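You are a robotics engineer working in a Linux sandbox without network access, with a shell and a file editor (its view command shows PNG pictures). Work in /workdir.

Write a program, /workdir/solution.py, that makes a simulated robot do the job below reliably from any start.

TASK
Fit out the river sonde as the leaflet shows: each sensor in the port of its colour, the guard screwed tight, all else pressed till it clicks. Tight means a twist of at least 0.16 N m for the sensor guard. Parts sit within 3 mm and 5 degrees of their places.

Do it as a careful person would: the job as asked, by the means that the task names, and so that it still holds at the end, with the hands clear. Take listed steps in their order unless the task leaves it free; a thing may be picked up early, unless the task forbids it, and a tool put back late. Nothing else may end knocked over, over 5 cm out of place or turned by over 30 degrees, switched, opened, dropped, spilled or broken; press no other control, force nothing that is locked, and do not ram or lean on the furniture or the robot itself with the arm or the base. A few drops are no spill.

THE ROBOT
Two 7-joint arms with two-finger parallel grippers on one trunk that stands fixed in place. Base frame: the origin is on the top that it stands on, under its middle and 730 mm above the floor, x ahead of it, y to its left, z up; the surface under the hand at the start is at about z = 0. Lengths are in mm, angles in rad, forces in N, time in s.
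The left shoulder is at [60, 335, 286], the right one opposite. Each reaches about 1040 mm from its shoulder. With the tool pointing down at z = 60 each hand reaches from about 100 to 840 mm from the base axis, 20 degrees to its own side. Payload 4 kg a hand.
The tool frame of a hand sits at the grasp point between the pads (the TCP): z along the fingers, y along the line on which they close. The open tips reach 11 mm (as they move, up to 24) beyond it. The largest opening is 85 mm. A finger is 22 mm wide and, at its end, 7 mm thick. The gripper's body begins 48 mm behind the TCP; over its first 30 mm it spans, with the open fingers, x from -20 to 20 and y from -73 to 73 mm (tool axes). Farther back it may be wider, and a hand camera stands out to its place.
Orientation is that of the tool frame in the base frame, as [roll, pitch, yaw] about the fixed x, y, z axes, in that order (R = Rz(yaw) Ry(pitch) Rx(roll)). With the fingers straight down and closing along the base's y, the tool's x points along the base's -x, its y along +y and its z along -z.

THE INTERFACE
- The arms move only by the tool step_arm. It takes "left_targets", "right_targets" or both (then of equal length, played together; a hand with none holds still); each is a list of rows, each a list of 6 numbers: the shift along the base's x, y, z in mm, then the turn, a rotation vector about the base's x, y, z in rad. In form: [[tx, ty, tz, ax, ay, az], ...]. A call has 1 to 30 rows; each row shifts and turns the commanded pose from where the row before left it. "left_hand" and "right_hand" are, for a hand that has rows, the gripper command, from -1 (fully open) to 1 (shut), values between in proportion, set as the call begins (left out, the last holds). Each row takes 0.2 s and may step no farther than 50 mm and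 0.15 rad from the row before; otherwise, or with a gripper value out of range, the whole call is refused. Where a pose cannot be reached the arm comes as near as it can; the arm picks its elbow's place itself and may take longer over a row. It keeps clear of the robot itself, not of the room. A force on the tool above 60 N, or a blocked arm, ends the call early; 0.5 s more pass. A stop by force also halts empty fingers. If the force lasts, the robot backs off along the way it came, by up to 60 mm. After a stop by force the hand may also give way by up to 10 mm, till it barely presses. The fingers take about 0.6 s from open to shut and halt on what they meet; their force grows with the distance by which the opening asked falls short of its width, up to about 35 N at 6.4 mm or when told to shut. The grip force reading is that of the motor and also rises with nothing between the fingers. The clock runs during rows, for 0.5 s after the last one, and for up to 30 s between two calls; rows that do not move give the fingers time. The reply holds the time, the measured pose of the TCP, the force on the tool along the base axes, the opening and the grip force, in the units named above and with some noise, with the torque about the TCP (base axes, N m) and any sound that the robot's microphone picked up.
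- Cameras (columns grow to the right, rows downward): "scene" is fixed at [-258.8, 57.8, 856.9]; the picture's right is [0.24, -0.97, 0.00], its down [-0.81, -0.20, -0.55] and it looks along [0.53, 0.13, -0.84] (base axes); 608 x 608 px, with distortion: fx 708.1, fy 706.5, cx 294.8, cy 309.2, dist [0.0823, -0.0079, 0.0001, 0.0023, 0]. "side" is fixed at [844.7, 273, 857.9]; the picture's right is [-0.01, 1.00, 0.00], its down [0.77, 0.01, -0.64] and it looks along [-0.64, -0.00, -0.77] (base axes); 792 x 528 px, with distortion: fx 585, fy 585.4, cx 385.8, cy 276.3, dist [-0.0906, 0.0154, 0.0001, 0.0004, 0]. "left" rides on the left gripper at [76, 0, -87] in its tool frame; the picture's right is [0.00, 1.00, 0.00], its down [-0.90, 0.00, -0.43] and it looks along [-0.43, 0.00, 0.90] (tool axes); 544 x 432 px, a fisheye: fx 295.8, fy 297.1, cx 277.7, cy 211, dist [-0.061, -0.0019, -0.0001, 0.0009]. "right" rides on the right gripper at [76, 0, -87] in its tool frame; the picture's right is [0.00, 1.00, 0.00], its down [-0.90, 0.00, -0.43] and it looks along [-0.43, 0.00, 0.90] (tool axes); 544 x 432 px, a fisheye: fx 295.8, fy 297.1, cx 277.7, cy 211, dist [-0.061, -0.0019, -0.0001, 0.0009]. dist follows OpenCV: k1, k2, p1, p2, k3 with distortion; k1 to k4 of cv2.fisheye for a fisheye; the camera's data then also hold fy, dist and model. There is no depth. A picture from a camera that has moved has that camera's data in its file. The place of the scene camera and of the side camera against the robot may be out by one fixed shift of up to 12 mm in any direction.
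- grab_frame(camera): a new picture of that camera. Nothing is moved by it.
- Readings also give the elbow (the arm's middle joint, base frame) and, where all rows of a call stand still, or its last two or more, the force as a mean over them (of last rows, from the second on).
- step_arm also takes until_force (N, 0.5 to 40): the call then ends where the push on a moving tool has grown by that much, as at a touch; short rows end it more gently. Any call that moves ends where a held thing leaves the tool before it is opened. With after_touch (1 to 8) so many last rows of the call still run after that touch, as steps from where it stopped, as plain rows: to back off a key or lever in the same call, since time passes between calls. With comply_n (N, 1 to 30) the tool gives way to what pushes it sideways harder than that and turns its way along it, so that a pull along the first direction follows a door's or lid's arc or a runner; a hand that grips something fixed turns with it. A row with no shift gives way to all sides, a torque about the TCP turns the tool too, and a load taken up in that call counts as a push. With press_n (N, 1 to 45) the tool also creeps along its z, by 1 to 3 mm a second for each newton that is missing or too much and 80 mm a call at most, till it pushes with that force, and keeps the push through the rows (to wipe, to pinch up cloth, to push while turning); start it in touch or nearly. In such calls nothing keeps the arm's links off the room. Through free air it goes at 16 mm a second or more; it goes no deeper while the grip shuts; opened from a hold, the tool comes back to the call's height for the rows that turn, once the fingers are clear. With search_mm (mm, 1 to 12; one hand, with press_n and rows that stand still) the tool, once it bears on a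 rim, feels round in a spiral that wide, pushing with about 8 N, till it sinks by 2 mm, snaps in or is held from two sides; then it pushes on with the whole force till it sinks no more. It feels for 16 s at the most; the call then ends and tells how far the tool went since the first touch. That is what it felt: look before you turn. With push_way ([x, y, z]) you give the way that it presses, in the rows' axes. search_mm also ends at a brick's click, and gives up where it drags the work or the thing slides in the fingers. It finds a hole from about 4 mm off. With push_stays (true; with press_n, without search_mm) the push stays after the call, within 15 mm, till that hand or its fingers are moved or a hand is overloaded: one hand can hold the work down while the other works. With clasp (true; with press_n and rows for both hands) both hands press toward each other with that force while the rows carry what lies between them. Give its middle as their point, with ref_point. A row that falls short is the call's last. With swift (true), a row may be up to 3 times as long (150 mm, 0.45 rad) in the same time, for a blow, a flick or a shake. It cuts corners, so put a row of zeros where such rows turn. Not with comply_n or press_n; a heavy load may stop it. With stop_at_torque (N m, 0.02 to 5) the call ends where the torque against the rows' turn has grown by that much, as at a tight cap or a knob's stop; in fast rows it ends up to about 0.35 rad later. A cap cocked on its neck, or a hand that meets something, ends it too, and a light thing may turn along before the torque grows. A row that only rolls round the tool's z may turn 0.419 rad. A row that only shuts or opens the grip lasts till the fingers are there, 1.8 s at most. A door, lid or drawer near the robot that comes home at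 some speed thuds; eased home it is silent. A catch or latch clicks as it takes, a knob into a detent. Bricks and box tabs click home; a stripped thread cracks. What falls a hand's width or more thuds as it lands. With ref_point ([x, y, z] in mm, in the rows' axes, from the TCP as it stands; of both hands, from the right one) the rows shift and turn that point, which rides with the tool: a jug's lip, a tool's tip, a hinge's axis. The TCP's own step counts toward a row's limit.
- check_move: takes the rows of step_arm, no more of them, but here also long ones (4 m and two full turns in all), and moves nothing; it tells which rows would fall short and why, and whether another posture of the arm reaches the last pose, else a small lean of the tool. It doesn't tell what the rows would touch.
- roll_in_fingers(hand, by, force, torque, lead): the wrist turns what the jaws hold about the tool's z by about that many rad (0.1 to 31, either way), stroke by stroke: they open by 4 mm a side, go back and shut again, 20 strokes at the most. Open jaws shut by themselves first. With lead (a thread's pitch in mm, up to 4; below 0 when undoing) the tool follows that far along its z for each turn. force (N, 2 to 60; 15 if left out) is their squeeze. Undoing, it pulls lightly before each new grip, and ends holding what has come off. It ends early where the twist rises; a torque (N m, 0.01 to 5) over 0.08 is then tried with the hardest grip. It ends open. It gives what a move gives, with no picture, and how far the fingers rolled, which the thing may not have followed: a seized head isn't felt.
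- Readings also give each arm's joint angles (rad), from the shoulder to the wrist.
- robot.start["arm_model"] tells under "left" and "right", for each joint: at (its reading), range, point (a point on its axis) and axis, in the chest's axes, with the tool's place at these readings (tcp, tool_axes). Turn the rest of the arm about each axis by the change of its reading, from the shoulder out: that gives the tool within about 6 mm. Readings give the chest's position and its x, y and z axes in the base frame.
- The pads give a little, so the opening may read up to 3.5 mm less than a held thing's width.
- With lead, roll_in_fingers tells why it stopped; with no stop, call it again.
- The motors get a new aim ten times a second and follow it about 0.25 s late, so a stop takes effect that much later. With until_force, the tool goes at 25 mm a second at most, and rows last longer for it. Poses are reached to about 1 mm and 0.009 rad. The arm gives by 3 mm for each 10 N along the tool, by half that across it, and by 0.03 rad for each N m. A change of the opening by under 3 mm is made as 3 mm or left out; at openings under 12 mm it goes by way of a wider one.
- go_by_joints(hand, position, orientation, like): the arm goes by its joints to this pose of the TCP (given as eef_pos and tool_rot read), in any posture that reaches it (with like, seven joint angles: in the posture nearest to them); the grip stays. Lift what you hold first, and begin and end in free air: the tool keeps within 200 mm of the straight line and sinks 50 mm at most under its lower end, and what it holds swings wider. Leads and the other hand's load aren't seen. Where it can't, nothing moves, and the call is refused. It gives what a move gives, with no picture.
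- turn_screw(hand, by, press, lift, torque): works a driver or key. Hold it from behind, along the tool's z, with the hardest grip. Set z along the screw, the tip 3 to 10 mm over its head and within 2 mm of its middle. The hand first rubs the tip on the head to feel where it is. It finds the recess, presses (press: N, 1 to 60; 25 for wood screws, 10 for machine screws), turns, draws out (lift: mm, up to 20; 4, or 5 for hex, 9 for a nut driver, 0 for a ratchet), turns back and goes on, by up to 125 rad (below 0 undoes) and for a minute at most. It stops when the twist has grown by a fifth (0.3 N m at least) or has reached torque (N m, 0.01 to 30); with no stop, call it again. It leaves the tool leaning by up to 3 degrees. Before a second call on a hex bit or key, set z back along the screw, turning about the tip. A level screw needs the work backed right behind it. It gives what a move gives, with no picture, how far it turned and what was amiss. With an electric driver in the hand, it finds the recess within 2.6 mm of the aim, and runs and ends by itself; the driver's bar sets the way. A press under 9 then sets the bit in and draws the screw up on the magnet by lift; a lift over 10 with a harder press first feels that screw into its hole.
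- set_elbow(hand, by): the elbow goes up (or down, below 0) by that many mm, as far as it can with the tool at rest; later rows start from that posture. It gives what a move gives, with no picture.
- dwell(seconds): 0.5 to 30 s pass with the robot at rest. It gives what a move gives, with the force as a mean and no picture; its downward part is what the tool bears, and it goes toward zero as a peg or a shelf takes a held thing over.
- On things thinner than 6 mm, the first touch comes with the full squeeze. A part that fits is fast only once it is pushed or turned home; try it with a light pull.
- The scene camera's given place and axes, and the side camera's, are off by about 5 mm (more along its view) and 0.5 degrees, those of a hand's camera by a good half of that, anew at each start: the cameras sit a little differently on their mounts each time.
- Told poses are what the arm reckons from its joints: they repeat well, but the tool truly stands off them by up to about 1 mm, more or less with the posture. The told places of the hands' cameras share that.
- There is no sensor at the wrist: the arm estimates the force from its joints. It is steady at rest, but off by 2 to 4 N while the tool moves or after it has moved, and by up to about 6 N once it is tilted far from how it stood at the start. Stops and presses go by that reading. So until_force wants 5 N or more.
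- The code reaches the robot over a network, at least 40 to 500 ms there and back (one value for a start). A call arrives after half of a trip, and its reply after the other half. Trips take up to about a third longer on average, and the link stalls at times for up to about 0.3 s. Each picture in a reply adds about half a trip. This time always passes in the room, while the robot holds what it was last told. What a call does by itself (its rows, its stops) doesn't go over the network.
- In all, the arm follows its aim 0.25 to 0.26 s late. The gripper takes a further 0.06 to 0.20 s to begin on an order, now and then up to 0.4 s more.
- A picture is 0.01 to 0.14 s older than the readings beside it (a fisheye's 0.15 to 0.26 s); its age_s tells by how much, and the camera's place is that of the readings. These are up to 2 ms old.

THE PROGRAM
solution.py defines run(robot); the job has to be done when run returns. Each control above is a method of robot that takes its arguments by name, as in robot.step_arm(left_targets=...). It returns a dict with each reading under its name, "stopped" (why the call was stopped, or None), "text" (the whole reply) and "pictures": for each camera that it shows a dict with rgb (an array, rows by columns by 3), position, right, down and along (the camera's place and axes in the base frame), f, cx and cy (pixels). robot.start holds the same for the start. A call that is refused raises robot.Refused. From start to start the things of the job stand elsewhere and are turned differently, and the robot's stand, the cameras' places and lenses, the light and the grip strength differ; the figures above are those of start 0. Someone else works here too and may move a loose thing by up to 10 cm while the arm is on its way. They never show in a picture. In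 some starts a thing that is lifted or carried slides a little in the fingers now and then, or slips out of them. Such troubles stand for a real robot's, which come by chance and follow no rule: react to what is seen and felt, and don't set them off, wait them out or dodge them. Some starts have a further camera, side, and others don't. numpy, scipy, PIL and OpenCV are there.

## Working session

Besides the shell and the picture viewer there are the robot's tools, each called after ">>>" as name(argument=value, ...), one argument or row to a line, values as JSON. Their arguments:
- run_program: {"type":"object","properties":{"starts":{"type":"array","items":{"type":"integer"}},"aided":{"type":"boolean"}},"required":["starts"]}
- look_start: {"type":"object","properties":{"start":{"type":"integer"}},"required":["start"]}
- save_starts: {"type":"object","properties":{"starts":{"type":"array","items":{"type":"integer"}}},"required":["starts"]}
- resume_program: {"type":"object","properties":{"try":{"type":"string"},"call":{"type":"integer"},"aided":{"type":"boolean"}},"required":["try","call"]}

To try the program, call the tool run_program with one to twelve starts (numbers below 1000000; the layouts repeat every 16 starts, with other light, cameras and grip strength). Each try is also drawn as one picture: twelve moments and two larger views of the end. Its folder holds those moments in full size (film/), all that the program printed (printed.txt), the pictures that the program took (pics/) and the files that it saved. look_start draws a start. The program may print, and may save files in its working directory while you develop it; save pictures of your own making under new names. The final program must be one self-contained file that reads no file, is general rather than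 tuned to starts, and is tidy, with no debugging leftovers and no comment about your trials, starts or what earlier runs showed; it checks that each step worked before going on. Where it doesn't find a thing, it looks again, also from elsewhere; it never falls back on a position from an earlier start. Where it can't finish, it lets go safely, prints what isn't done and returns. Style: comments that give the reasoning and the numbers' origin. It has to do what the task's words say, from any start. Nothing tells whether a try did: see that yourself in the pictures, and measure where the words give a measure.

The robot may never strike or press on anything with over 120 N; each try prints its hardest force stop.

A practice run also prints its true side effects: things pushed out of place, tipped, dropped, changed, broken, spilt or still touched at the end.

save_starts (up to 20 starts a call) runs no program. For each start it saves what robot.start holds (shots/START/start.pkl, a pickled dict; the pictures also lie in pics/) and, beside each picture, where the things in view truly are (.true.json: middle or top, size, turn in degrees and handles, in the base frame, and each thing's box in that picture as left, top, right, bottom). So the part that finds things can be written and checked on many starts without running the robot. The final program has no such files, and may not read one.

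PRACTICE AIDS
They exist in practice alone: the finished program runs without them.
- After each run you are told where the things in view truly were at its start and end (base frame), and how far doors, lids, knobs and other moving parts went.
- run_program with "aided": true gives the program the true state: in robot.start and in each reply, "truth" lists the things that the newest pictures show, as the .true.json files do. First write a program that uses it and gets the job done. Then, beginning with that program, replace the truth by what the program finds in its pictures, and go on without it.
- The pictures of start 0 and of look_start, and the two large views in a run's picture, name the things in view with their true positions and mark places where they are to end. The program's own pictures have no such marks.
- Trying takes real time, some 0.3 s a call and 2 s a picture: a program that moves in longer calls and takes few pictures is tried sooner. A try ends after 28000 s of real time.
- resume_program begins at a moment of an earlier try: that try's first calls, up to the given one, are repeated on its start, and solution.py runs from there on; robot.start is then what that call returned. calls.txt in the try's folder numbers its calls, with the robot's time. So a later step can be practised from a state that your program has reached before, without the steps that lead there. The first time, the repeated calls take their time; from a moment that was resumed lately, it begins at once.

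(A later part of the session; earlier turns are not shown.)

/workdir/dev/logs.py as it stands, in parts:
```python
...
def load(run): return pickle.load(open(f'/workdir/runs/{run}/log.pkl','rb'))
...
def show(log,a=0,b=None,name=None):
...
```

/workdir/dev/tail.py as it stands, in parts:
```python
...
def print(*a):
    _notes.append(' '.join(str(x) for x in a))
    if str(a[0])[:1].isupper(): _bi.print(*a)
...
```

```bash
cd /workdir; cat src/50_job.py
```

```text
# --------------------------------------------------------------------------
# The job. A hold is a part's pose in the tool's axes.
# --------------------------------------------------------------------------
# length, radius; where along it the pads take it and how far beyond the TCP that point then is;
# the openings before the grip and after letting go; the lift that frees it; the height
# of its base when put on, and on the way there, over all that is on the sonde by then.
Part = namedtuple("Part", "length radius grip_at pads wide release lift seat above")
PIN_SEAT = FACE_Z - PORT_DEPTH
GUARD_TOP_Z = GUARD_HOME_Z + GUARD_LEN
PARTS = {colour: Part(SENSOR_LEN, SENSOR_R, 68, 13, 32, 24, 120, PIN_SEAT, 170) for colour in COLOURS}
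PARTS["wiper"] = Part(WIPER_LEN, HUB_R, 95, 13, 36, 30, 120, PIN_SEAT, 170)
PARTS["guard"] = Part(GUARD_LEN, GUARD_R, 68, 4, 85, 85, 150, GUARD_REST_Z, 195)
PARTS["sinker"] = Part(SINKER_H, SINKER_R, 16, 14.5, 85, 80, 110, GUARD_TOP_Z - SPIGOT_H, 215)
HOVER = 80.0      # the look before a grip is taken this far over it, clear of the tallest neighbour
EXACT = 1e-3      # the spread of what a fit is not to change


def label(name):
    return name + " sensor" if name in COLOURS else name


def finger_points(opening):
    """Points on the fingers, 22 mm wide and 7 thick; the tips draw back as they open."""
    tip = np.interp(opening, [30, 58, 85], [24, 19.5, 11])
    return np.array([(x, side * (opening / 2 + y), tip - z) for x in np.linspace(-11, 11, 5)
                     for side in (1, -1) for y in (0, 7) for z in (0, 8, 16, 24, 38)])


def tool_for(pose, hold):
    R = pose[1] @ hold[1].T
    return pose[0] - R @ hold[0], R


def raised(pose, mm):
    return pose[0] + mm * UP, pose[1]


def backed(pose, mm):
    return pose[0] - mm * pose[1][:, 2], pose[1]


def camera_on(target, distance, heading, lean):
    """The tool pose that shows a point in the clear middle of the picture, 12 degrees off the fingers."""
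    R = tool_axes(heading, lean)
    return target - R @ (CAMERA + distance * np.array([-np.sin(12 * DEG), 0, np.cos(12 * DEG)])), R


def holds_for(name):
    """The ways to take a part, each with how little it is liked. The tool may
    lean, which widens the arm's reach, and may stand off a sensor's middle, which
    keeps the fingers off its neighbours on the sonde."""
    part = PARTS[name]
    if name == "guard":
        # It lies when taken and stands when put on. With the camera toward the foot and
        # the fingers leaning that way too, the hand then stays over all loose things.
        ways = [(lean, 0, shift) for lean in (75, 60) for shift in (0, -12, 12)]
    else:
        ways = [(lean, x, 0) for lean in (0, 15, -15, 30) for x in ((0, 4, -4) if name in COLOURS else (0,))]
    for lean, x, shift in ways:
        axes = tool_axes(np.pi if name == "wiper" else 0.0, lean * DEG).T    # the brush points at the camera
        dislike = abs(lean - ways[0][0]) / 50 + abs(x) / 40 + abs(shift) / 60
        yield dislike, (np.array([x, 0, part.pads]) - (part.grip_at + shift) * axes[:, 2], axes)


class Job:
    def __init__(self, robot):
        self.room, readings = Room(), dict(robot.start)
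        self.arms = right, left = [Arm(robot, side, self.room, readings) for side in ("right", "left")]
        right.other, left.other = left, right
        self.arm = right          # the one at work; the other is parked meanwhile
        self.sonde = None
        self.holder, self.slots = None, []
        self.loose = {}           # the parts still on the bench, and where each was last seen
        self.hold = None          # of the part in the hand
        self.source = None        # the tool's pose where it took that part
        self.done = []

    # ---- Looking round ----------------------------------------------------

    def use(self, arm):
        arm.other.park()
        self.arm = arm

    def look_at(self, arm, target, distance, leans=(0, 15, -15), unlike=()):
        """A picture of a point, from a side other than those of the given views."""
        self.use(arm)
        options = [[camera_on(target, distance, heading * DEG, lean * DEG)]
                   for lean in leans for heading in range(0, 360, 20)]
        extra = [0.2 * (k // 18) + sum(max(option[0][1][:, 1] @ view.tool[1][:, 1] + 0.3, 0) for view in unlike)
                 for k, option in enumerate(options)]
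        arm.go_to_best(options, np.array(extra), opening=85, load=OPEN_FINGERS)
        return arm.look()

    def views_of(self, target, distance=380):
        """Two more pictures of a point, by the arm on its side or else by the other."""
        views = []
        for arm in sorted(self.arms, key=lambda arm: np.linalg.norm(arm.chain.shoulder - target)
                          - 150 * (arm is self.arm)):
            try:
                while len(views) < 2:
                    views.append(self.look_at(arm, target, distance, unlike=views))
            except Trouble:
                pass
        return views

    def area(self, views, *window, **options):
        """A grid for these views, with the trunk and the leaflet's drawings struck off them."""
        for view in views:
            for a, b, radius in TRUNK:
                for centre in np.linspace(a, b, int(np.linalg.norm(np.subtract(b, a)) / radius) + 2):
                    view.hide_ball(centre, radius + 8)
            if self.room.leaflet is not None:
                foot, inward = self.room.leaflet
                slope = np.linspace(-4, LEAFLET_H + 5, 8)[:, None] * (UP + LEAFLET_LEAN * inward)
                strips = np.linspace(-1, 1, 11)[:, None] * (LEAFLET_W / 2 + 6) * np.cross(UP, inward)
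                for a, b in zip(strips, strips[1:]):
                    view.hide(foot + np.vstack([slope + a, slope + b]))
        area = Area(views, *window, **options)
        if self.sonde is not None:
            area.free &= np.linalg.norm((area.points - self.sonde[0])[..., :2], axis=-1) > 35
        return area

    def first_look(self):
        """Finds what is fixed or tall, the sonde and the leaflet, from well over both."""
        for arm in self.arms:
            arm.move(at_height(arm.aim[0], max(arm.aim[0][2], LEAFLET_H + 85)), opening=85)
        # The cameras face each other across the space that both arms can reach.
        lookouts = [camera_on(np.array([260, y, 0.0]), 450, heading * DEG, -10 * DEG)
                    for y, heading in ((-175, 90), (265, -90))]
        waiting = dict(zip(self.arms, lookouts))
        for arm in self.arms * 2:
            if arm in waiting and arm.by_joints(arm.chain.posture(*waiting[arm])):
                del waiting[arm]
        views = [arm.look() for arm in self.arms]
        for x, y in ((300, 0), (350, 200), (350, -200), (450, 0), (None, None)):
            score, sonde = search_sonde(self.area(views))
            if score > 0.3:
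                score, leaflet = search_leaflet(self.area(views, cell=4), sonde[1])
                if score > 0.45:
                    break
            if x is None:
                raise Trouble("the sonde and its leaflet were not found")
            views += self.views_of(np.array([x, y, 0.0]), 480)
        self.room.leaflet, self.room.bench = leaflet, (sonde[0], level(sonde[1]))
        self.note_sonde(sonde)
        return views

    def note_sonde(self, sonde):
        self.sonde, middle = sonde, sonde[0]
        plate = 20 * level(sonde[1] + np.pi / 2)
        self.room.things.update(plate=(middle - plate, middle + plate, 55, 12), clamp=(middle, middle, 46, 45),
                                sonde=(middle, middle, GUARD_R, FACE_Z))

    def measure_sonde(self, arm):
        """Each arm measures the ports for itself, while none is covered yet."""
        views = []
        for _ in range(3):
            for distance, leans in ((280, (0, -15)), (175, (0, 15)), (175, (0, 15)), (175, (25, 10))):
                views.append(self.look_at(arm, self.sonde[0], distance, leans, unlike=views[-3:]))
            arm.mount = np.zeros(6)
            score, sonde = search_sonde(Area(views[-4:], self.sonde[0][:2], 20, 25, cell=1))
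            if score > 0.25 and calibrate(arm, views[-4:], sonde) > 0.7:
                self.note_sonde(arm.sonde)
                return views
        raise Trouble("the ports could not be measured")

    def note(self, name, pose):
        base, axis, part = pose[0], pose[1][:, 2], PARTS[name]
        top = base + part.length * axis
        if name == "wiper":
            top = top + (BRUSH_REACH - HUB_R) * pose[1][:, 0]
        height = max(base[2], top[2]) + part.radius * np.hypot(axis[0], axis[1])
        inset = 0.6 * part.radius * axis      # rounded ends cover square ones well enough
        self.room.things[name] = (base + inset, top - inset, part.radius, height)
        if name not in self.done:
            self.loose[name] = pose

    def take_stock(self, views, *window):
        """Notes the loose parts that these views show, and returns their names."""
        area, found = self.area(views, *window), {}
        filled = [name in self.loose for name in self.slots] or [True] * 5
        score, holder = search_holder(area, filled)
        if score > 0.4:
            if not self.slots:
                self.slots = sort_sensors(area, holder) + ["wiper"]
            self.holder = holder
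            self.room.things["holder"] = (slot(holder, 0), slot(holder, 4), 25, HOLDER_Z)
            found = {name: (slot(holder, k), spin(UP * (holder[1] + np.pi / 2)))
                     for k, name in enumerate(self.slots) if filled[k]}
        for name, search in (("guard", search_guard), ("sinker", search_sinker)):
            if name not in self.done:
                score, pose = search(area)
                if score > 0.36:
                    found[name] = pose
        for name, pose in found.items():
            if name == "guard":
                pose = right_way_round(views, pose)[1]
            self.note(name, pose)
        return found

    def seek(self, name):
        """Looks for a part where it was last seen, then over the whole bench."""
        middle, views = at_height(self.sonde[0], 0), []
        places = [at_height(self.loose[name][0], 0)] if name in self.loose else []
        places += [middle + [x, y, 0] for x, y in ((0, 0), (0, -240), (0, 240), (140, 60), (-130, 0))]
        for place in places:
            views += self.views_of(place)
            if views and name in self.take_stock(views):
                return
        raise Trouble("the %s is nowhere to be seen" % label(name))

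    def sight(self, name, view):
        """A part's exact pose, if it is still about where it was last seen."""
        pose, part = self.loose[name], PARTS[name]
        middle = pose[0] + part.length / 2 * pose[1][:, 2]
        area = Area([view], middle[:2], 18, part.length if name == "guard" else 32, cell=2 if name == "guard" else 1)
        search = {"wiper": search_wiper, "guard": search_guard, "sinker": search_sinker}.get(name)
        score, pose = search(area) if search else search_sensor(area, name)
        turn = 0.15 if name in ("guard", "wiper") else EXACT
        share, pose, _ = fit_part(name, [view], pose, middle, np.eye(3), [4, 4, EXACT, EXACT, EXACT, turn], False, (4, 3, 2))
        print("sight", name, round(score, 2), round(share, 2), pose[0].round(1))
        if score < 0.3 or share < 0.25:
            raise Trouble("the %s is not where it was" % label(name))
        if name == "guard":
            pose = right_way_round([view], pose)[1]
        self.note(name, pose)
        return pose

    # ---- Taking a part ----------------------------------------------------

    def squeeze_cost(self, tools, opening, name):
        """What it counts against tool poses that their fingers come near other things."""
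        points = np.array([p + finger_points(opening) @ R.T for p, R in tools])
        gap = self.room.distance(points, ignore=(name,)).min(-1)
        return np.where(gap > 1.2, np.clip(5 - gap, 0, None) / 4, np.inf)

    def seat(self, arm, name, angle):
        return at_height(port(arm.sonde, name), PARTS[name].seat), spin(UP * (arm.sonde[1] + angle))

    def ways_on(self, arm, name, hold):
        """Turns of the part on the sonde, the tool's poses for each, and what speaks against them."""
        part = PARTS[name]
        angles = [0.0] if name == "wiper" else np.arange(0, 360, 15) * DEG
        tools = [tool_for(self.seat(arm, name, angle), hold) for angle in angles]
        options = [[raised(tool, part.above - part.seat), tool, backed(tool, 70)] for tool in tools]
        return angles, options, self.squeeze_cost(tools, part.release, name)

    def approach(self, name):
        """Picks the arm and the hold that suit both taking the part and putting it
        on, and goes over the part. Returns the hold and the turn of a round part."""
        part, pose, plans = PARTS[name], self.loose[name], []
        turns = [np.eye(3)] if name in ("guard", "wiper") else spin(np.arange(0, 360, 20)[:, None] * DEG * UP)
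        for arm in self.arms:
            choices, options, extra = [], [], []
            for dislike, hold in holds_for(name):
                _, ways, against = self.ways_on(arm, name, hold)
                ways = [way for way, cost in zip(ways, against) if np.isfinite(cost)]
                if ways:
                    onward = (arm.rate(ways, ignore=(name,))[0] + against[np.isfinite(against)]).min()
                    tools = [tool_for((pose[0], pose[1] @ turn), hold) for turn in turns]
                    choices += [(hold, turn) for turn in turns]
                    options += [[raised(tool, HOVER), tool, raised(tool, part.lift)] for tool in tools]
                    extra += list(dislike + onward + self.squeeze_cost(tools, part.wide, name))
            if options:
                best = (arm.rate(options, ignore=(name,))[0] + extra).min()
                plans.append((best + 0.4 * (arm is not self.arm), arm, choices, options, np.array(extra)))
        for cost, arm, choices, options, extra in sorted(plans, key=lambda plan: plan[0]):
            if np.isfinite(cost):
                try:
                    self.use(arm)
                    return choices[arm.go_to_best(options, extra, opening=85, ignore=(name,))]
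                except Trouble:
                    pass
        raise Trouble("neither arm can take the %s" % label(name))

    def fetch(self, name):
        part = PARTS[name]
        for _ in range(3):
            hold, turn = self.approach(name)
            arm, planned = self.arm, self.loose[name]
            pose = self.sight(name, arm.look())
            pose = pose if name in ("guard", "wiper") else (pose[0], planned[1])
            self.loose[name] = pose
            if np.linalg.norm(turn_between(planned[1], pose[1])) < 20 * DEG:
                break
        tool = tool_for((pose[0], pose[1] @ turn), hold)
        # Someone may move it until the last moment, and a closer look is a better one.
        arm.move(*raised(tool, 55 if name == "guard" else 38), opening=part.wide)
        pivot = pose[0] + part.grip_at * pose[1][:, 2]
        spread = [2, 2, EXACT, EXACT, EXACT, 0.1 if name in ("guard", "wiper") else EXACT]
        share, pose, x = fit_part(name, [arm.look()], pose, pivot, np.eye(3), spread, False, (4, 3, 2))
        print("close", name, arm.side, round(share, 2), x.round(2))
        if share < 0.25:
            raise Trouble("the %s is not where it was" % label(name))
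        pose = pose[0], pose[1] @ turn
        tool = tool_for(pose, hold)
        arm.settle(at_height(tool[0], arm.pose[0][2]), tool[1])
        if arm.creep(arm.aim[0] + tool[0] - arm.pose[0]):
            raise Trouble("the fingers met something on their way to the %s" % label(name))
        arm.settle(*tool)
        self.source, hold = arm.pose, in_hand(arm.pose, pose)
        if not self.has(name, arm.grip(0)):
            raise Trouble("the fingers missed the %s" % label(name))
        self.hold = squared(hold)
        del self.loose[name], self.room.things[name]
        along = np.linspace(0, part.length, int(part.length / part.radius) + 1)[:, None]
        arm.load = np.c_[hold[0] + along * hold[1][:, 2], np.full(len(along), part.radius + 4)]
        arm.look()
        arm.move(arm.aim[0] + part.lift * UP, mm=20)
        arm.look()
        self.check_hold(name)

    @staticmethod
    def has(name, opening):
        """The pads give by up to 3.5 mm, and they reach 3 mm into the guard's windows."""
        return -7 < opening - 2 * PARTS[name].radius < 3

    def check_hold(self, name):
        if not self.has(name, self.arm.opening):
            raise Trouble("the %s slipped out of the fingers" % label(name))

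    def measure_hold(self, name):
        """Sees how the part now sits: it can slide and turn only in the pads' plane, and spin."""
        arm = self.arm
        view = arm.look()
        self.check_hold(name)
        pivot = view.tool[0] + PARTS[name].pads * view.tool[1][:, 2]
        spread = [3, 0.6, 3, EXACT, 5 * DEG, 0.3 if name == "wiper" else EXACT]
        share, pose, x = fit_part(name, [view], in_room(view.tool, self.hold), pivot, view.tool[1], spread, True, (6, 3, 2))
        print("hold", name, round(share, 2), x[:3].round(1), (x[3:] / DEG).round(1))
        if share > 3:
            self.hold = squared(in_hand(view.tool, pose))

    # ---- Putting it on ----------------------------------------------------

    def line_up(self, name, angle, z):
        """Brings the part upright over its place with its base at z, as it sits in the hand now."""
        self.measure_hold(name)
        base, axes = self.seat(self.arm, name, angle)
        self.arm.settle(*tool_for((at_height(base, z), axes), self.hold))

    def base_z(self):
        return in_room(self.arm.pose, self.hold)[0][2]

    def lower(self, z, force, mm):
        return self.arm.creep(self.arm.aim[0] + (z - self.base_z()) * UP, force, mm)

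    def put_on(self, name):
        arm, part = self.arm, PARTS[name]
        angles, options, against = self.ways_on(arm, name, self.hold)
        angle = angles[arm.go_to_best(options, against)]
        self.line_up(name, angle, part.above)
        # A part that misses its hole is stopped on the rim, this far over its seat.
        rim = SPIGOT_H if name == "sinker" else FACE_Z - part.seat
        if self.lower(part.seat + rim + 10, 8, 5):
            raise Trouble("the %s met something on its way down" % label(name))
        self.line_up(name, angle, part.seat + rim + 10)
        arm.clicked = False
        self.lower(part.seat - 5, 6, 1.5)
        print("touch", name, round(self.base_z() - part.seat, 1))
        if self.base_z() > part.seat + 0.6 * rim:
            arm.step(STILL * 5, press_n=12, search_mm=4, push_way=[0, 0, -1])
            self.lower(part.seat - 8, 6, 1.5)
            print("search", name, round(self.base_z() - part.seat, 1))
        self.check_hold(name)
        if self.base_z() > part.seat + 0.6 * rim:
            raise Trouble("the %s does not go in" % label(name))
        if name != "guard":
            for force in (22, 32):
                if not arm.clicked:
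                    self.lower(part.seat - 20, force, 1.5)
            print("push", name, round(self.base_z() - part.seat, 1), arm.clicked)
            if not arm.clicked:
                raise Trouble("the %s does not click" % label(name))
        self.done.append(name)
        self.note(name, self.seat(arm, name, angle))
        self.let_go(part.release)

    def let_go(self, opening):
        arm = self.arm
        arm.grip(opening)
        self.hold, arm.load = None, OPEN_FINGERS
        arm.move(*backed(arm.aim, 70))

    def guard_height(self, view):
        """Where the guard's foot is on the sonde, from its outline."""
        pose = at_height(self.arm.sonde[0], (GUARD_REST_Z + GUARD_HOME_Z) / 2), np.eye(3)
        share, pose, x = fit_part("guard", [view], pose, pose[0], np.eye(3), [0.3, 0.3, 6, EXACT, EXACT, EXACT], False)
        print("guard", round(share, 2), pose[0].round(1))
        return pose[0][2] if share > 0.25 else np.inf

    def screw(self):
        """Takes the guard by its top band from above and screws it down."""
        for arm in (self.arm, self.arm.other):
            grip = at_height(arm.sonde[0], GUARD_REST_Z + GUARD_LEN - 1)
            tools = [(grip, tool_axes(heading * DEG)) for heading in range(0, 360, 15)]
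            options = [[raised(tool, 70), tool] for tool in tools]
            if np.isfinite(arm.rate(options, ignore=("guard",))[0].min()):
                break
        self.use(arm)
        # The wrist has to roll both ways, so its last joint should be near its middle.
        roll = np.abs(arm.rate(options, ignore=("guard",))[1][:, 6])
        tool = tools[arm.go_to_best(options, roll / 2, opening=85, ignore=("guard",))]
        self.guard_height(arm.look())
        if arm.creep(tool[0]):
            raise Trouble("the fingers met the guard's rim")
        arm.settle(*tool)
        for _ in range(4):
            reply = arm.call("roll_in_fingers", hand=arm.side, by=31, torque=0.25, lead=THREAD_PITCH)
            print("roll", reply["stopped"], reply["text"][:150])
            if reply["stopped"]:
                break
        arm.aim = arm.pose
        arm.grip(0)
        reply = arm.step([[0, 0, 0, 0, 0, -0.02]] * 60, stop_at_torque=0.5)
        print("tight", reply["stopped"], reply[arm.side + "_ft_torque"])
        arm.grip(85)
        arm.move(*raised(arm.aim, 75))
        self.guard_height(arm.look())
        if not reply["stopped"]:
            raise Trouble("the guard does not come tight")

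    # ---- The whole ----------------------------------------------------------

    def back_off(self, name):
        """After a trouble: straight up into free air, with the part or with open fingers."""
        arm = self.arm
        if self.hold is not None and not self.has(name, arm.opening):
            self.hold, arm.load = None, OPEN_FINGERS
        if self.hold is None and name in PARTS:
            arm.grip(max(PARTS[name].wide, arm.opening))
        arm.move(at_height(arm.pose[0], max(arm.pose[0][2], 290)), mm=20)

    def attempt(self, name):
        for trial in range(3):
            try:
                if name == "screw":
                    return self.screw()
                if self.hold is None:
                    if trial or name not in self.loose:
                        self.seek(name)
                    self.fetch(name)
                return self.put_on(name)
            except Trouble as trouble:
                print("Trouble:", trouble)
                self.back_off(name)
        raise Trouble("the %s could not be fitted" % label(name))

    def work(self):
        views = self.first_look()
        for arm in self.arms[::-1]:
            views += self.measure_sonde(arm)
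        self.take_stock(views)
        for name in COLOURS + ("wiper", "guard", "screw", "sinker"):
            self.attempt(name)
        self.arm.move(*raised(self.arm.aim, 60))


def squared(hold):
    """The pads centre a round part between them and lay it along them, whatever was seen."""
    base, axes = hold
    axis = unit(axes[:, 2] * [1, 0, 1])
    return base * [1, 0, 1], spin(np.cross(axes[:, 2], axis)) @ axes


def run(robot):
    job = Job(robot)
    try:
        job.work()
        print("The sonde is fitted out.")
    except Trouble as trouble:
        print("Not done:", trouble)
```

```bash
cd /workdir; for f in build.sh tail.py sub.py logs.py off.py eps.py fake.py t4.py t10.py t14.py t12.py; do echo "=== $f"; cat dev/$f; done; ls shots; ls dev/versions
```

```text
=== build.sh
#!/bin/bash
# build.sh [extra files]: solution.py from the parts
cd /workdir; cat src/*.py "$@" > solution.py; python3 -m py_compile solution.py
=== tail.py

# ---- development only: records every call, and keeps the chatter in a file ----
import pickle as _pk, traceback as _tb, builtins as _bi
_notes=[]
def print(*a):
    _notes.append(' '.join(str(x) for x in a))
    if str(a[0])[:1].isupper(): _bi.print(*a)
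class _Rec:
    def __init__(s, r): s._r=r; s.start=r.start; s.Refused=r.Refused; s.log=[('start',{},r.start)]
    def __getattr__(s, n):
        f=getattr(s._r,n)
        def g(**k):
            try: rep=f(**k)
            except s._r.Refused as e:
                s.log.append((n,k,{'refused':str(e)})); raise
            s.log.append((n,k,rep)); _notes.append(len(s.log)-1); return rep
        return g
_run=run
def run(robot):
    r=_Rec(robot)
    try: _run(r)
    except Exception: _bi.print(_tb.format_exc()[-900:])
    finally:
        _pk.dump(r.log,open('log.pkl','wb'))
        i=0
        with open('notes.txt','w') as f:
            for n in _notes:
                if isinstance(n,int): i=n
                else: f.write('%d %s\n'%(i,n))
=== sub.py
def sub(f,a,b):
    f='/workdir/src/'+f;s=open(f).read(); assert s.count(a)==1,(f,a,s.count(a)); open(f,'w').write(s.replace(a,b))
=== logs.py
import pickle,glob,numpy as np,cv2
def load(run): return pickle.load(open(f'/workdir/runs/{run}/log.pkl','rb'))
def pics(log):
    "(index, camera, picture, reply with the last readings)"
    out=[];rd={}
    for i,(n,k,r) in enumerate(log):
        rd.update({a:b for a,b in r.items() if a!='pictures'})
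        if n=='grab_frame': out.append((i,k['camera'],r['pictures'][k['camera']],dict(rd)))
    return out
def sheet(ims,cols,path,scale=1):
    h=max(i.shape[0] for i in ims);w=max(i.shape[1] for i in ims)
    ims=[np.pad(i,((0,h-i.shape[0]),(0,w-i.shape[1]),(0,0))) for i in ims]
    while len(ims)%cols: ims.append(ims[0]*0)
    im=np.vstack([np.hstack(ims[k:k+cols]) for k in range(0,len(ims),cols)])
    if scale!=1: im=cv2.resize(im,None,fx=scale,fy=scale,interpolation=cv2.INTER_AREA if scale<1 else cv2.INTER_CUBIC)
    cv2.imwrite(path,im[...,::-1])
def survey(n): return load(glob.glob(f'/workdir/runs/01[12]_start{n}')[0].split('/')[-1])
def show(log,a=0,b=None,name=None):
    for i,(n,k,r) in list(enumerate(log))[a:b]:
        if n in('check_move','start'): continue
        s=k.get('hand') or k.get('camera') or ('left' if 'left_targets' in k else 'right')
        if n=='grab_frame': print(i,'look',s); continue
        o={a:(round(v,2) if isinstance(v,float) else v) for a,v in k.items() if 'targets' not in a and a not in('hand','like','position','orientation')}
        t=k.get(s+'_targets'); d=(len(t),np.sum(t,0).round(1)[:3].tolist()) if t else n
        tr=[(x['centre'],x['yaw'],x['tilt']) for x in r.get('truth',[]) if name and name in x['name'] and 'holder' not in x['name']]
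        print(i,s[0],d,o or '','->',r.get('refused') or (r.get('t'),r[s+'_eef_pos'],'F',r[s+'_wrist_force'],'w',r[s+'_opening']),r.get('heard') or '',(r.get('stopped') or '')[:70],tr or '')
=== off.py
import sys,numpy as np,time,types
sys.path[:0]=['/workdir','/workdir/dev']
import solution as S
from logs import *
from scipy.spatial.transform import Rotation as Rot
np.set_printoptions(precision=2,suppress=True,linewidth=170)
class A:
    def __init__(s,side): s.side=side; s.mount=np.zeros(6)
def views(log,arms=None):
    arms=arms or {k:A(k) for k in('left','right')}; out=[]
    st=log[0][2]
    for c,a in arms.items():
        t=st['pictures'][c];a.camera=S.in_hand((np.array(st[c+'_eef_pos']),Rot.from_euler('xyz',st[c+'_tool_rot']).as_matrix()),(t['position'],Rot.from_matrix(np.array([t[k] for k in ("right","down","along")]).T).as_matrix()))
    for i,c,p,rd in pics(log):
        if c not in arms: continue
        a=arms[c]; a.pose=(np.array(rd[c+'_eef_pos']),Rot.from_euler('xyz',rd[c+'_tool_rot']).as_matrix())
        v=S.View(p,a); v.i=i; v.rd=rd; v.raw=p['rgb']; v.truth=truth(log[i][2]); out.append(v)
    return out
NAMES={'optical sensor':'yellow','turbidity sensor':'red','pH sensor':'blue','conductivity sensor':'green','sensor wiper':'wiper','sensor guard':'guard','steel sinker':'sinker','sonde leaflet':'leaflet','sensor holder':'holder'}
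def truth(r): return {NAMES.get(t['name'],t['name']):t for t in r.get('truth',[])}
def draw(v,outl,z=4,pad=25,gain=150):
    px=[v.pixels(o[2]) for o in outl if o[0] is v];al=np.vstack(px)
    lo=np.maximum(al.min(0).astype(int)-pad,0);hi=al.max(0).astype(int)+pad
    im=np.clip(v.rgb[lo[1]:hi[1],lo[0]:hi[0]]*gain,0,255).astype(np.uint8)
    if z is None: z=min(440/im.shape[0],300/im.shape[1])
    im=cv2.resize(im,None,fx=z,fy=z,interpolation=cv2.INTER_CUBIC)
    for p in al: cv2.circle(im,tuple((((p-lo+.5)*z-.5)*4).round().astype(int).tolist()),4,(255,0,255),-1,cv2.LINE_AA,2)
    return im
def calibrated(run,c=None):
    "all views of a run with both cameras calibrated"
    V=views(load(run))
    m=S.search_sonde(S.Area(V[:10],(280,30),(130,200),20,cell=3))[1]
    for side in('left','right'):
        W=[v for v in V[:10] if v.arm.side==side];a=W[0].arm
        s=S.search_sonde(S.Area(W[1:],m[0][:2],15,25,cell=1))[1]
        S.calibrate(a,W[1:],s)
    return V
def episodes(V):
    "(name, views before the grip, view at the grip, views while held)"
    out=[]
    for k,v in enumerate(V):
        w=v.rd[v.arm.side+'_opening'];w0=V[k-1].rd[V[k-1].arm.side+'_opening']
        if k>11 and V[k-1].arm is v.arm and w<w0-10 and w<60 and v.tool[0][2]<V[k-1].tool[0][2]-20 and v.tool[0][2]<125 and (w<16 or w>50):
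            held=[]
            for u in V[k+1:]:
                if u.arm is not v.arm or abs(u.rd[u.arm.side+'_opening']-w)>3.5: break
                held.append(u)
            T={**V[k-2].truth,**V[k-1].truth,**v.truth}
            name=min((n for n in T if n in S.PARTS),key=lambda n:np.linalg.norm(np.array(T[n]['centre'][:2])-v.tool[0][:2]))
            out.append((name,V[k-2:k],v,held))
    return out
=== eps.py
from off import *
import pickle,os
def episodes2(run):
    "dicts: name, pre (hover, close), g, held views, touch"
    log=load(run);V=calibrated(run);by={v.i:v for v in V}
    L=[l.split() for l in open(f'/workdir/runs/{run}/notes.txt')];out=[]
    for k,l in enumerate(L):
        if l[1]=='close' and k+1<len(L) and L[k+1][1]!='Trouble:' or l[1]=='close' and k+1<len(L) and 'way' in L[k+1]:
            j=V.index(by[int(l[0])]);e=dict(run=run,name=l[2],pre=V[j-1:j+1],g=V[j+1],held=[V[j+2]],touch=None,log=log)
            for m in L[k+1:k+4]:
                if m[1]=='hold': e['held'].append(by[int(m[0])])
                if m[1]=='touch': e['touch']=float(m[3]);e['itouch']=int(m[0])
            out.append(e)
    return out
def all_eps(tag):
    out=[]
    for f in sorted(glob.glob(f'/workdir/runs/{tag}*/notes.txt')):
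        if 'close' in open(f).read(): out+=episodes2(f.split('/')[-2])
    return out
=== fake.py
"""A kinematic stand-in for the robot, to try routes without the simulator."""
import pickle,numpy as np
from scipy.spatial.transform import Rotation as Rot
class Fake:
    class Refused(Exception): pass
    def __init__(s,S,n):
        s.S=S; s.start=pickle.load(open(f'/workdir/shots/{n}/start.pkl','rb')); s.r={k:v for k,v in s.start.items() if k!='pictures'}
        s.ch={a:S.Chain(s.start,a) for a in('left','right')}; s.q={a:np.array(s.start[a+'_joint angles']) for a in s.ch}; s.trace=[]; s.jumps=0
    def rep(s,a,dt):
        p,R,_,_=s.ch[a].forward(s.q[a]); s.r['t']+=dt
        s.r.update({a+'_eef_pos':list(p),a+'_tool_rot':list(Rot.from_matrix(R).as_euler('xyz')),a+'_joint angles':list(s.q[a]),'text':'','stopped':None}); return dict(s.r)
    def step_arm(s,**k):
        a='left' if 'left_targets' in k else 'right'; p,R,_,_=s.ch[a].forward(s.q[a])
        for row in k[a+'_targets']:
            assert np.linalg.norm(row[:3])<=50 and np.linalg.norm(row[3:])<=.15
            p=p+row[:3];R=s.S.spin(row[3:])@R
            for _ in range(3): s.q[a],off=s.ch[a].toward(s.q[a],p,R)
            s.trace.append((a,s.q[a]))
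        return s.rep(a,.2*len(k[a+'_targets'])+.7)
    def go_by_joints(s,hand,position,orientation,like):
        for q in np.linspace(s.q[hand],like,20): s.trace.append((hand,q))
        s.q[hand]=np.array(like); s.jumps+=1; return s.rep(hand,8)
    def check_move(s,**k): return {'text':'every row is in reach'}
    def grab_frame(s,camera): return {'pictures':{camera:None}}
=== t4.py
from off import *
for n in range(16):
    L=survey(n);T=truth(L[0][2]);V=views(L)[:int(sys.argv[1])];t=time.time()
    for v in V:
        for a,b,r in S.TRUNK:
            for c in np.linspace(a,b,12): v.hide_ball(c,r+6)
    s,(m,an)=S.search_sonde(S.Area(V));out=f"{n:2} sonde {s:.2f} {m[0]:4.0f} {m[1]:4.0f} {an/S.DEG:4.0f} {time.time()-t:.1f}s"
    s,(foot,inw)=S.search_leaflet(S.Area(V,cell=4),an);tl=T['leaflet'];ti=S.level((tl['yaw']+90)*S.DEG);tf=np.array(tl['centre'])-96*ti
    out+=f" |leaf {s:.2f} {(foot-tf)@ti:4.0f} {(foot-tf)@np.cross(S.UP,ti):4.0f} {S.wrap(S.bearing(inw)-S.bearing(ti))/S.DEG:3.0f} {time.time()-t:.1f}s"
    for v in V:
        for y in range(-215,215,43): v.hide(foot+np.array([[(0.5*z)*inw+(y+d)*np.cross(S.UP,inw)+z*S.UP for d in(0,43)] for z in np.linspace(-4,270,8)]))
    a=S.Area(V,cell=3)
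    a.free&=np.linalg.norm(a.points-m*[1,1,0],axis=-1)>55
    s,h=S.search_holder(a,[1]*5);out+=f" |H {s:.2f} {np.linalg.norm(h[0][:2]-T['holder']['centre'][:2]):3.0f} {S.wrap(h[1]-T['holder']['yaw']*S.DEG)/S.DEG:4.0f} {time.time()-t:.1f}s"
    a=S.Area(V)
    a.free&=np.linalg.norm(a.points-m*[1,1,0],axis=-1)>55
    s,(p,R)=S.search_guard(a);out+=f" |G {s:.2f} {np.linalg.norm(p+61*R[:,2]-T['guard']['centre']):3.0f} {(S.bearing(R[:,2])/S.DEG-T['guard']['yaw']+90)%180-90:3.0f}"
    s,(p,R)=S.search_sinker(a);out+=f" |S {s:.2f} {np.linalg.norm(p[:2]-T['sinker']['centre'][:2]):3.0f}"
    print(out,f'{time.time()-t:.1f}s')
=== t10.py
from replay import *
run=sys.argv[1]
M=module(run);log=load(run);R=Replay(log);M.print=lambda *a:None
job=M.Job(R);notes=[]
old=M.Arm.go_to_best;oldt=M.Arm.travel;oldr=M.Arm.route
def r(s,goal,posture,then):
    x=oldr(s,goal,posture,then);notes.append(('route',x is not None));return x
def t(s,poses,posture,opening=None):
    notes.clear();i=R.i
    ok=oldt(s,poses,posture,opening)
    if not ok: print(' travel fails',s.side,i,R.i,notes,'q',s.q,'->',posture,'gap %.0f %.0f'%tuple(s.clearance(np.array([s.q,posture]),s.load)),[(e[0],e[2].get('refused') or e[2]['text'][:150]) for e in log[i+1:R.i+1] if e[0]!='step_arm'])
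    return ok
def g(s,options,extra=0.0,opening=None,**k):
    try: return old(s,options,extra,opening,**k)
    except M.Trouble:
        c,p=s.rate(options,**k);print('NO WAY',R.i,'finite',np.isfinite(c).sum(),np.isfinite(c+extra).sum(),'of',len(c));raise SystemExit
M.Arm.go_to_best=g;M.Arm.travel=t;M.Arm.route=r
try: job.work()
except Exception as e: print(repr(e))
=== t14.py
from eps import *
I=np.eye(3);E=1e-3
def off(v,e,P,N,way,reach=6):
    px,w,ok=v.edges(e,P,N,reach);g=((px-v.pixels(P))*w).sum(1)
    sc=((v.pixels(P+.1*way)-v.pixels(P))*w).sum(1)*10
    return float(np.median((g/sc)[ok])) if ok.sum()>2 else np.nan
res=[]
for e in all_eps('014'):
    name=e['name']
    if name not in S.COLOURS+('wiper',) or e['touch'] is None: continue
    t=e['pre'][1].truth[name];R=I if name!='wiper' else S.spin(S.UP*(t['yaw']+90)*S.DEG)
    p=np.r_[t['centre'][:2],7]-(7*R[:,0] if name=='wiper' else 0)
    sh,pose,_=S.fit_part(name,[e['pre'][1]],(p,R),p,I,[4,4,E,E,E,.2],False,(5,3,2))
    hold=S.squared(S.in_hand(e['g'].tool,pose))
    if name!='wiper':
        r=e['log'][e['itouch']][2];s=e['g'].arm.side
        tip=S.in_room((np.array(r[s+'_eef_pos']),Rot.from_euler('xyz',r[s+'_tool_rot']).as_matrix()),hold)[0]
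        res.append((round(np.linalg.norm((tip-S.port(e['g'].arm.sonde,name))[:2]),1),e['touch']>7));continue
    row=[]
    for v in [e['pre'][1],e['g']]+e['held']:
        b,R=S.in_room(v.tool,hold) if v is not e['pre'][1] else pose
        ax=R[:,2];X,Y=R[:,0],R[:,1];rod=(v.place,b,ax);c=b+87*ax+21*X
        dk=S.Edge(lambda rgb:-S.light(rgb),.03)
        tip=S.arc(*rod,4,30,-1,7) if v in (e['g'],e['pre'][1]) else S.arc(*rod,1.5,0,-1,5)
        row.append('[hub %4.1f end %4.1f tip %4.1f]'%(off(v,S.Edge(S.light,.03,True),*S.arc(*rod,6.5,102,1,far=True),X,4),off(v,S.Edge(S.light,.05),*S.line(c-2*Y,c+2*Y,X,5),X,5),off(v,dk,*tip,X,8)))
    print(e['run'][-2:],'%.2f'%sh,*row)
print(sorted(res))
=== t12.py
from eps import *
I=np.eye(3);E=1e-3
def off(v,e,P,N,way,reach=6):
    "mm along `way` by which the outline has to move"
    px,w,ok=v.edges(e,P,N,reach);g=((px-v.pixels(P))*w).sum(1)
    sc=((v.pixels(P+.1*way)-v.pixels(P))*w).sum(1)*10
    return float(np.median((g/sc)[ok])) if ok.sum()>2 else np.nan
for e in all_eps('014'):
    name=e['name']
    if name not in S.COLOURS or e['touch'] is None: continue
    t=e['pre'][1].truth[name];p=np.r_[t['centre'][:2],7]
    pose=S.fit_part(name,[e['pre'][1]],(p,I),p,I,[4,4,E,E,E,E],False,(5,3,2))[1]
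    hold=S.squared(S.in_hand(e['g'].tool,pose));row=[]
    for v in [e['g']]+e['held']:
        b,R=S.in_room(v.tool,hold);ax=R[:,2];X=S.unit(np.cross(v.tool[1][:,1],-ax));Y=v.tool[1][:,1];sl=S.Edge(S.tinted(name),.015)
        rod=(v.place,b,ax,6.)
        P,N=S.flanks(*rod,32,45);
        y=(off(v,sl,P[:14],N[:14],Y,3)+off(v,sl,P[14:],N[14:],Y,3))/2
        row.append('[%4.1f %4.1f %4.1f y%4.1f]'%(off(v,S.Edge(S.light,.03,True),*S.arc(*rod,80,1,far=True),X),off(v,sl,*S.arc(*rod,74.7,1),X),off(v,sl,*S.arc(*rod,30 if v is e['g'] else 28,-1),X),y))
    v=e['held'][-1];s=v.arm.sonde
    def ol(x): return [(v,S.Edge(S.tinted(c),.02),*S.circle(S.port(s,c)+v.tool[1][:,0]*[1,1,0]*x[0]+v.tool[1][:,1]*x[1],S.UP,7,16)) for c in S.COLOURS[S.COLOURS.index(name):]]
    x,sh=S.fit(ol,[1,1],(2,2))
    print(e['run'][-2:],name[:3],v.arm.side[0],'%2.0f'%np.degrees(np.arccos(-v.tool[1][2,2])),*row,'port %4.1f %4.1f'%tuple(x),'%.1f'%sh,e['touch'])
0
1
10
11
12
13
14
15
2
3
4
5
6
7
8
9
013.py
014.py
```

View /workdir/start0/pics/000_scene.png

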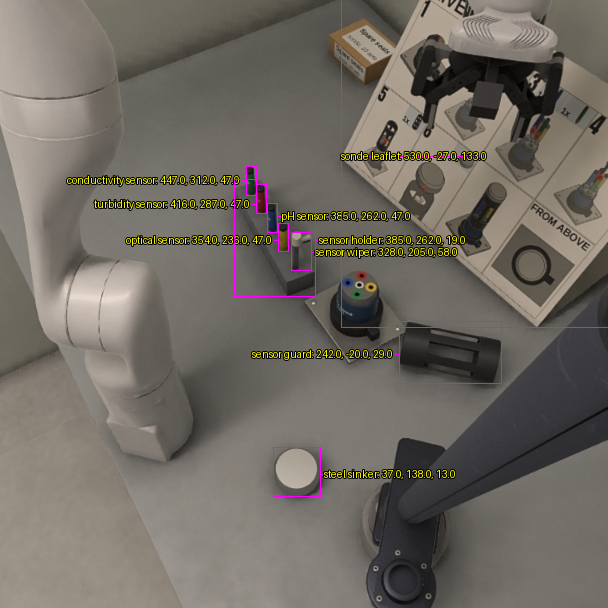

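```bash
cd /workdir; cat runs/014_start26/notes.txt | cut -c1-220; cd dev; python3 -c "
from logs import *
L=load('014_start26');print(len(L));show(L,len(L)-48)" | cut -c1-230
```

```text
49 sight yellow 0.8 0.96 [282.  314.5   7. ]
52 close yellow right 0.9 [-0.13 -0.01 -0.    0.    0.    0.  ]
69 hold yellow 0.87 [-0.4  0.4  1.4] [-0.  0. -0.]
75 hold yellow 0.9 [-0.4  0.3  1. ] [-0.   0.1 -0. ]
77 touch yellow 1.1
78 push yellow 0.2 True
84 sight red 0.61 0.84 [324.8 381.9   7. ]
87 close red right 0.94 [ 0.1  -0.19 -0.    0.    0.   -0.  ]
102 hold red 0.92 [0.4 0.4 2.3] [-0.   0.1  0. ]
108 hold red 0.89 [0.4 0.3 2.1] [-0.   0.2 -0. ]
112 touch red 9.9
114 search red 1.3
115 push red 0.2 True
122 sight blue 0.65 0.84 [303.4 348.3   7. ]
125 close blue right 0.86 [-0.03 -0.02 -0.   -0.    0.    0.  ]
142 hold blue 0.92 [-0.6  0.5  1.5] [-0.  -0.3  0. ]
148 hold blue 0.82 [-0.4  0.4  1.1] [ 0.  -0.5  0. ]
152 touch blue 1.1
153 push blue -0.2 True
161 sight green 0.73 0.9 [347.4 415.7   7. ]
164 close green left 0.92 [-0.25  0.24 -0.   -0.    0.    0.  ]
179 hold green 0.62 [-0.7  0.   1.6] [-0.  -0.2  0. ]
185 hold green 0.54 [-0.9  0.2  2.3] [-0. -0. -0.]
189 touch green 9.9
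191 search green 1.3
192 push green 0.1 True
201 sight wiper 0.74 0.97 [263.1 279.9   7. ]
204 close wiper right 1.0 [-0.28  0.16  0.    0.   -0.    0.01]
221 hold wiper 0.83 [ 0.3  0.3 -0.1] [ 0.   1.7 -1.7]
227 hold wiper 0.57 [ 0.7  0.7 -0.4] [-0.   2.2 -1. ]
231 touch wiper 9.9
233 search wiper -1.1
233 push wiper -1.1 True
239 sight guard 0.8 0.52 [236.6   6.5  29. ]
243 sight guard 0.78 0.37 [250.  -2.  29.]
248 sight guard 0.76 0.39 [236.5   7.4  29. ]
251 close guard right 0.24 [-0.37 -0.5   0.    0.    0.    0.  ]
251 Trouble: the guard is not where it was
265 sight guard 0.78 0.4 [248.1  -0.5  29. ]
270 sight guard 0.8 0.48 [237.4   6.7  29. ]
275 sight guard 0.78 0.47 [249.   -1.3  29. ]
278 close guard right 0.35 [ 0.62  0.54  0.   -0.   -0.    0.  ]
294 hold guard 0.32 [ 0.6 -0.7 -0.6] [-0.  -2.4  0. ]
300 hold guard 0.34 [ 0.6 -0.6 -0.9] [-0.  -2.1  0. ]
304 touch guard -4.6
311 guard 0.5 [269.4 129.4  74.8]
316 roll None t: 568.8
left_eef_pos: [339.9, 328.0, 793.0]
left_tool_rot: [-2.255, -0.091, -1.496]
left_wrist_force: [-1.8, 0.2, -1.3]
left_mean force: [-1.64, 0.41
317 roll the twist at the wrist rose to the torque asked for t: 594.4
left_eef_pos: [339.9, 328.0, 793.0]
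left_tool_rot: [-2.255, -0.091, -1.496]
left_wrist_force: [-1.7, 0.5, -1.4]
left_mean force: [-1.49, 0.41
319 tight stopped in row 7 (right hand): the torque grew by the amount asked; the commanded pose is now the measured one [0.23, -0.36, 0.25]
323 guard 0.56 [269.6 129.2  68.4]
331 sight sinker 0.62 0.48 [ 292.1 -249.9   -0. ]
334 close sinker left 0.37 [-0.06  0.08 -0.   -0.    0.   -0.  ]
348 hold sinker 0.67 [-4.  -0.   4.9] [ 0.   0.5 -0. ]
354 hold sinker 0.56 [-1.2 -0.1  2.8] [ 0.  -1.1  0. ]
358 touch sinker 1.6
360 push sinker -9.6 True
363 The sonde is fitted out.
364
316 r roll_in_fingers {'by': 31, 'torque': 0.25, 'lead': 2.0} -> (568.8, [270.4, 130.5, 191.3], 'F', [-2.3, -2.0, 0.9], 'w', 72.1)   
317 r roll_in_fingers {'by': 31, 'torque': 0.25, 'lead': 2.0} -> (594.4, [270.1, 129.8, 191.5], 'F', [-2.6, -1.0, 1.4], 'w', 72.1)  the twist at the wrist rose to the torque asked for 
318 r (3, [0.0, 0.0, 0.0]) {'right_hand': 1.0} -> (596.0, [270.1, 129.8, 191.6], 'F', [-2.5, -0.9, 1.4], 'w', 57.1)   
319 r (30, [0.0, 0.0, 0.0]) {'stop_at_torque': 0.5} -> (599.1, [270.1, 129.8, 191.6], 'F', [-2.0, -1.3, 0.8], 'w', 57.1)  stopped in row 7 (right hand): the torque grew by the amount asked; th 
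320 r (3, [0.0, 0.0, 0.0]) {'right_hand': -1.0} -> (600.7, [270.1, 129.8, 191.5], 'F', [-2.2, -1.2, 0.7], 'w', 85.2)   
321 r (2, [0.0, 0.0, 75.0])  -> (601.7, [270.0, 128.9, 267.1], 'F', [-1.8, -4.1, 1.4], 'w', 85.2)   
322 r (1, [0.0, 0.0, 0.0])  -> (602.6, [269.9, 129.4, 266.7], 'F', [-1.4, -4.6, 1.7], 'w', 85.2)   
323 look right
324 r go_by_joints  -> (605.6, [270.2, 129.8, 267.2], 'F', [-1.8, -2.2, 1.7], 'w', 85.2)   
326 r (28, [69.3, -458.6, 525.9])  -> (612.2, [338.7, -329.0, 792.9], 'F', [-3.1, -3.7, -0.5], 'w', 85.2)   
328 l (30, [72.4, -522.2, -526.1]) {'left_hand': -1.0} -> (619.0, [411.8, -193.6, 267.8], 'F', [0.3, 1.9, 0.6], 'w', 85.2)   
329 l (10, [-122.0, -52.4, -156.6]) {'left_hand': -1.0} -> (621.6, [289.7, -245.9, 109.9], 'F', [0.5, -0.5, -1.4], 'w', 85.2)   
330 l (1, [0.0, 0.0, 0.0])  -> (622.4, [290.0, -245.9, 110.0], 'F', [0.5, -0.3, -1.4], 'w', 85.2)   
331 look left
332 l (2, [2.1, -3.9, -42.0]) {'left_hand': -1.0} -> (623.9, [291.8, -250.2, 67.3], 'F', [-1.4, 0.7, -1.8], 'w', 85.2)   
333 l (1, [0.0, 0.0, 0.0])  -> (624.7, [291.8, -250.1, 67.8], 'F', [-1.1, 0.0, -1.6], 'w', 85.2)   
334 look left
335 l (8, [0.3, 0.2, -37.3]) {'until_force': 8.0} -> (627.1, [292.4, -249.7, 30.2], 'F', [1.3, -0.3, -0.4], 'w', 85.2)   
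336 l (2, [-0.3, -0.2, 0.3])  -> (628.1, [292.4, -249.8, 30.9], 'F', [1.6, -0.1, -0.7], 'w', 85.2)   
337 l (2, [-0.3, -0.1, -0.4])  -> (629.2, [291.8, -250.3, 30.8], 'F', [2.9, 1.2, 0.9], 'w', 85.2)   
338 l (2, [0.3, 0.4, -0.3])  -> (630.2, [292.2, -250.0, 29.8], 'F', [0.2, 0.4, -0.2], 'w', 85.2)   
339 l (3, [0.0, 0.0, 0.0]) {'left_hand': 1.0} -> (631.8, [292.3, -250.4, 30.1], 'F', [2.1, 2.9, -1.3], 'w', 58.0)   
340 l (1, [0.0, 0.0, 0.0])  -> (632.6, [292.2, -250.4, 30.1], 'F', [1.5, 1.8, -1.0], 'w', 58.0)   
341 look left
342 l (6, [0.0, 0.0, 110.0])  -> (634.6, [291.3, -249.9, 139.8], 'F', [-1.8, 1.4, -4.9], 'w', 58.0)   
343 l (1, [0.0, 0.0, 0.0])  -> (635.4, [291.7, -249.9, 139.6], 'F', [-1.7, 1.8, -3.8], 'w', 58.0)   
344 look left
346 l (12, [-22.7, 379.2, 104.0])  -> (638.7, [269.2, 128.8, 243.8], 'F', [0.2, 0.0, -6.3], 'w', 58.0)   
347 l (1, [0.0, 0.0, 0.0])  -> (639.5, [269.4, 128.6, 243.6], 'F', [0.0, 0.3, -6.0], 'w', 58.0)   
348 look left
349 l (2, [-0.0, 1.1, 1.2])  -> (640.9, [269.6, 130.1, 245.2], 'F', [-0.5, 1.0, -4.6], 'w', 58.0)   
350 l (2, [-0.2, -0.4, -0.4])  -> (641.9, [269.4, 130.0, 244.5], 'F', [-0.5, 0.0, -5.4], 'w', 58.0)   
351 l (2, [-0.0, -0.3, 0.3])  -> (642.9, [269.2, 129.2, 245.0], 'F', [-0.5, 1.0, -4.9], 'w', 58.0)   
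352 l (4, [0.0, 0.0, -15.2]) {'until_force': 8} -> (644.3, [269.3, 129.4, 229.5], 'F', [-0.6, 1.0, -5.2], 'w', 58.0)   
353 l (1, [0.0, 0.0, 0.0])  -> (645.1, [269.5, 129.2, 229.9], 'F', [-0.7, 0.8, -5.6], 'w', 58.0)   
354 look left
355 l (2, [-0.1, 0.5, -0.1])  -> (646.5, [268.8, 130.3, 229.3], 'F', [-0.3, 0.5, -6.0], 'w', 58.0)   
356 l (2, [0.6, -0.6, 0.5])  -> (647.5, [269.2, 129.2, 230.0], 'F', [0.7, 1.7, -5.3], 'w', 58.0)   
357 l (2, [0.2, 0.5, -0.2])  -> (648.5, [270.3, 130.0, 229.6], 'F', [0.6, 1.5, -4.2], 'w', 58.0)   
358 l (15, [0.0, 0.0, -22.3]) {'until_force': 6} -> (651.8, [269.9, 130.2, 213.9], 'F', [1.2, 0.5, -1.7], 'w', 58.0)  stopped in row 14 (left hand): the force on the tool changed by as muc 
359 l (15, [0.0, 0.0, -21.6]) {'until_force': 22} -> (654.1, [270.1, 129.9, 213.8], 'F', [1.0, 0.9, -1.3], 'w', 58.0)  stopped in row 8 (left hand): the force on the tool changed by as much 
360 l (15, [0.0, 0.0, -21.5]) {'until_force': 32} -> (657.7, [269.7, 128.8, 202.7], 'F', [-5.2, 1.8, 19.7], 'w', 57.6) snap  
361 l (3, [0.0, 0.0, 0.0]) {'left_hand': -0.88} -> (659.6, [269.7, 128.8, 202.1], 'F', [0.1, 0.0, 0.3], 'w', 80.1)   
362 l (2, [-0.1, 0.6, 70.0])  -> (660.6, [269.8, 130.1, 262.8], 'F', [-0.1, 0.9, -0.6], 'w', 80.1)   
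363 l (2, [0.0, 0.0, 60.0])  -> (661.6, [269.2, 130.9, 322.9], 'F', [-1.1, 0.6, -1.7], 'w', 80.1)   
```

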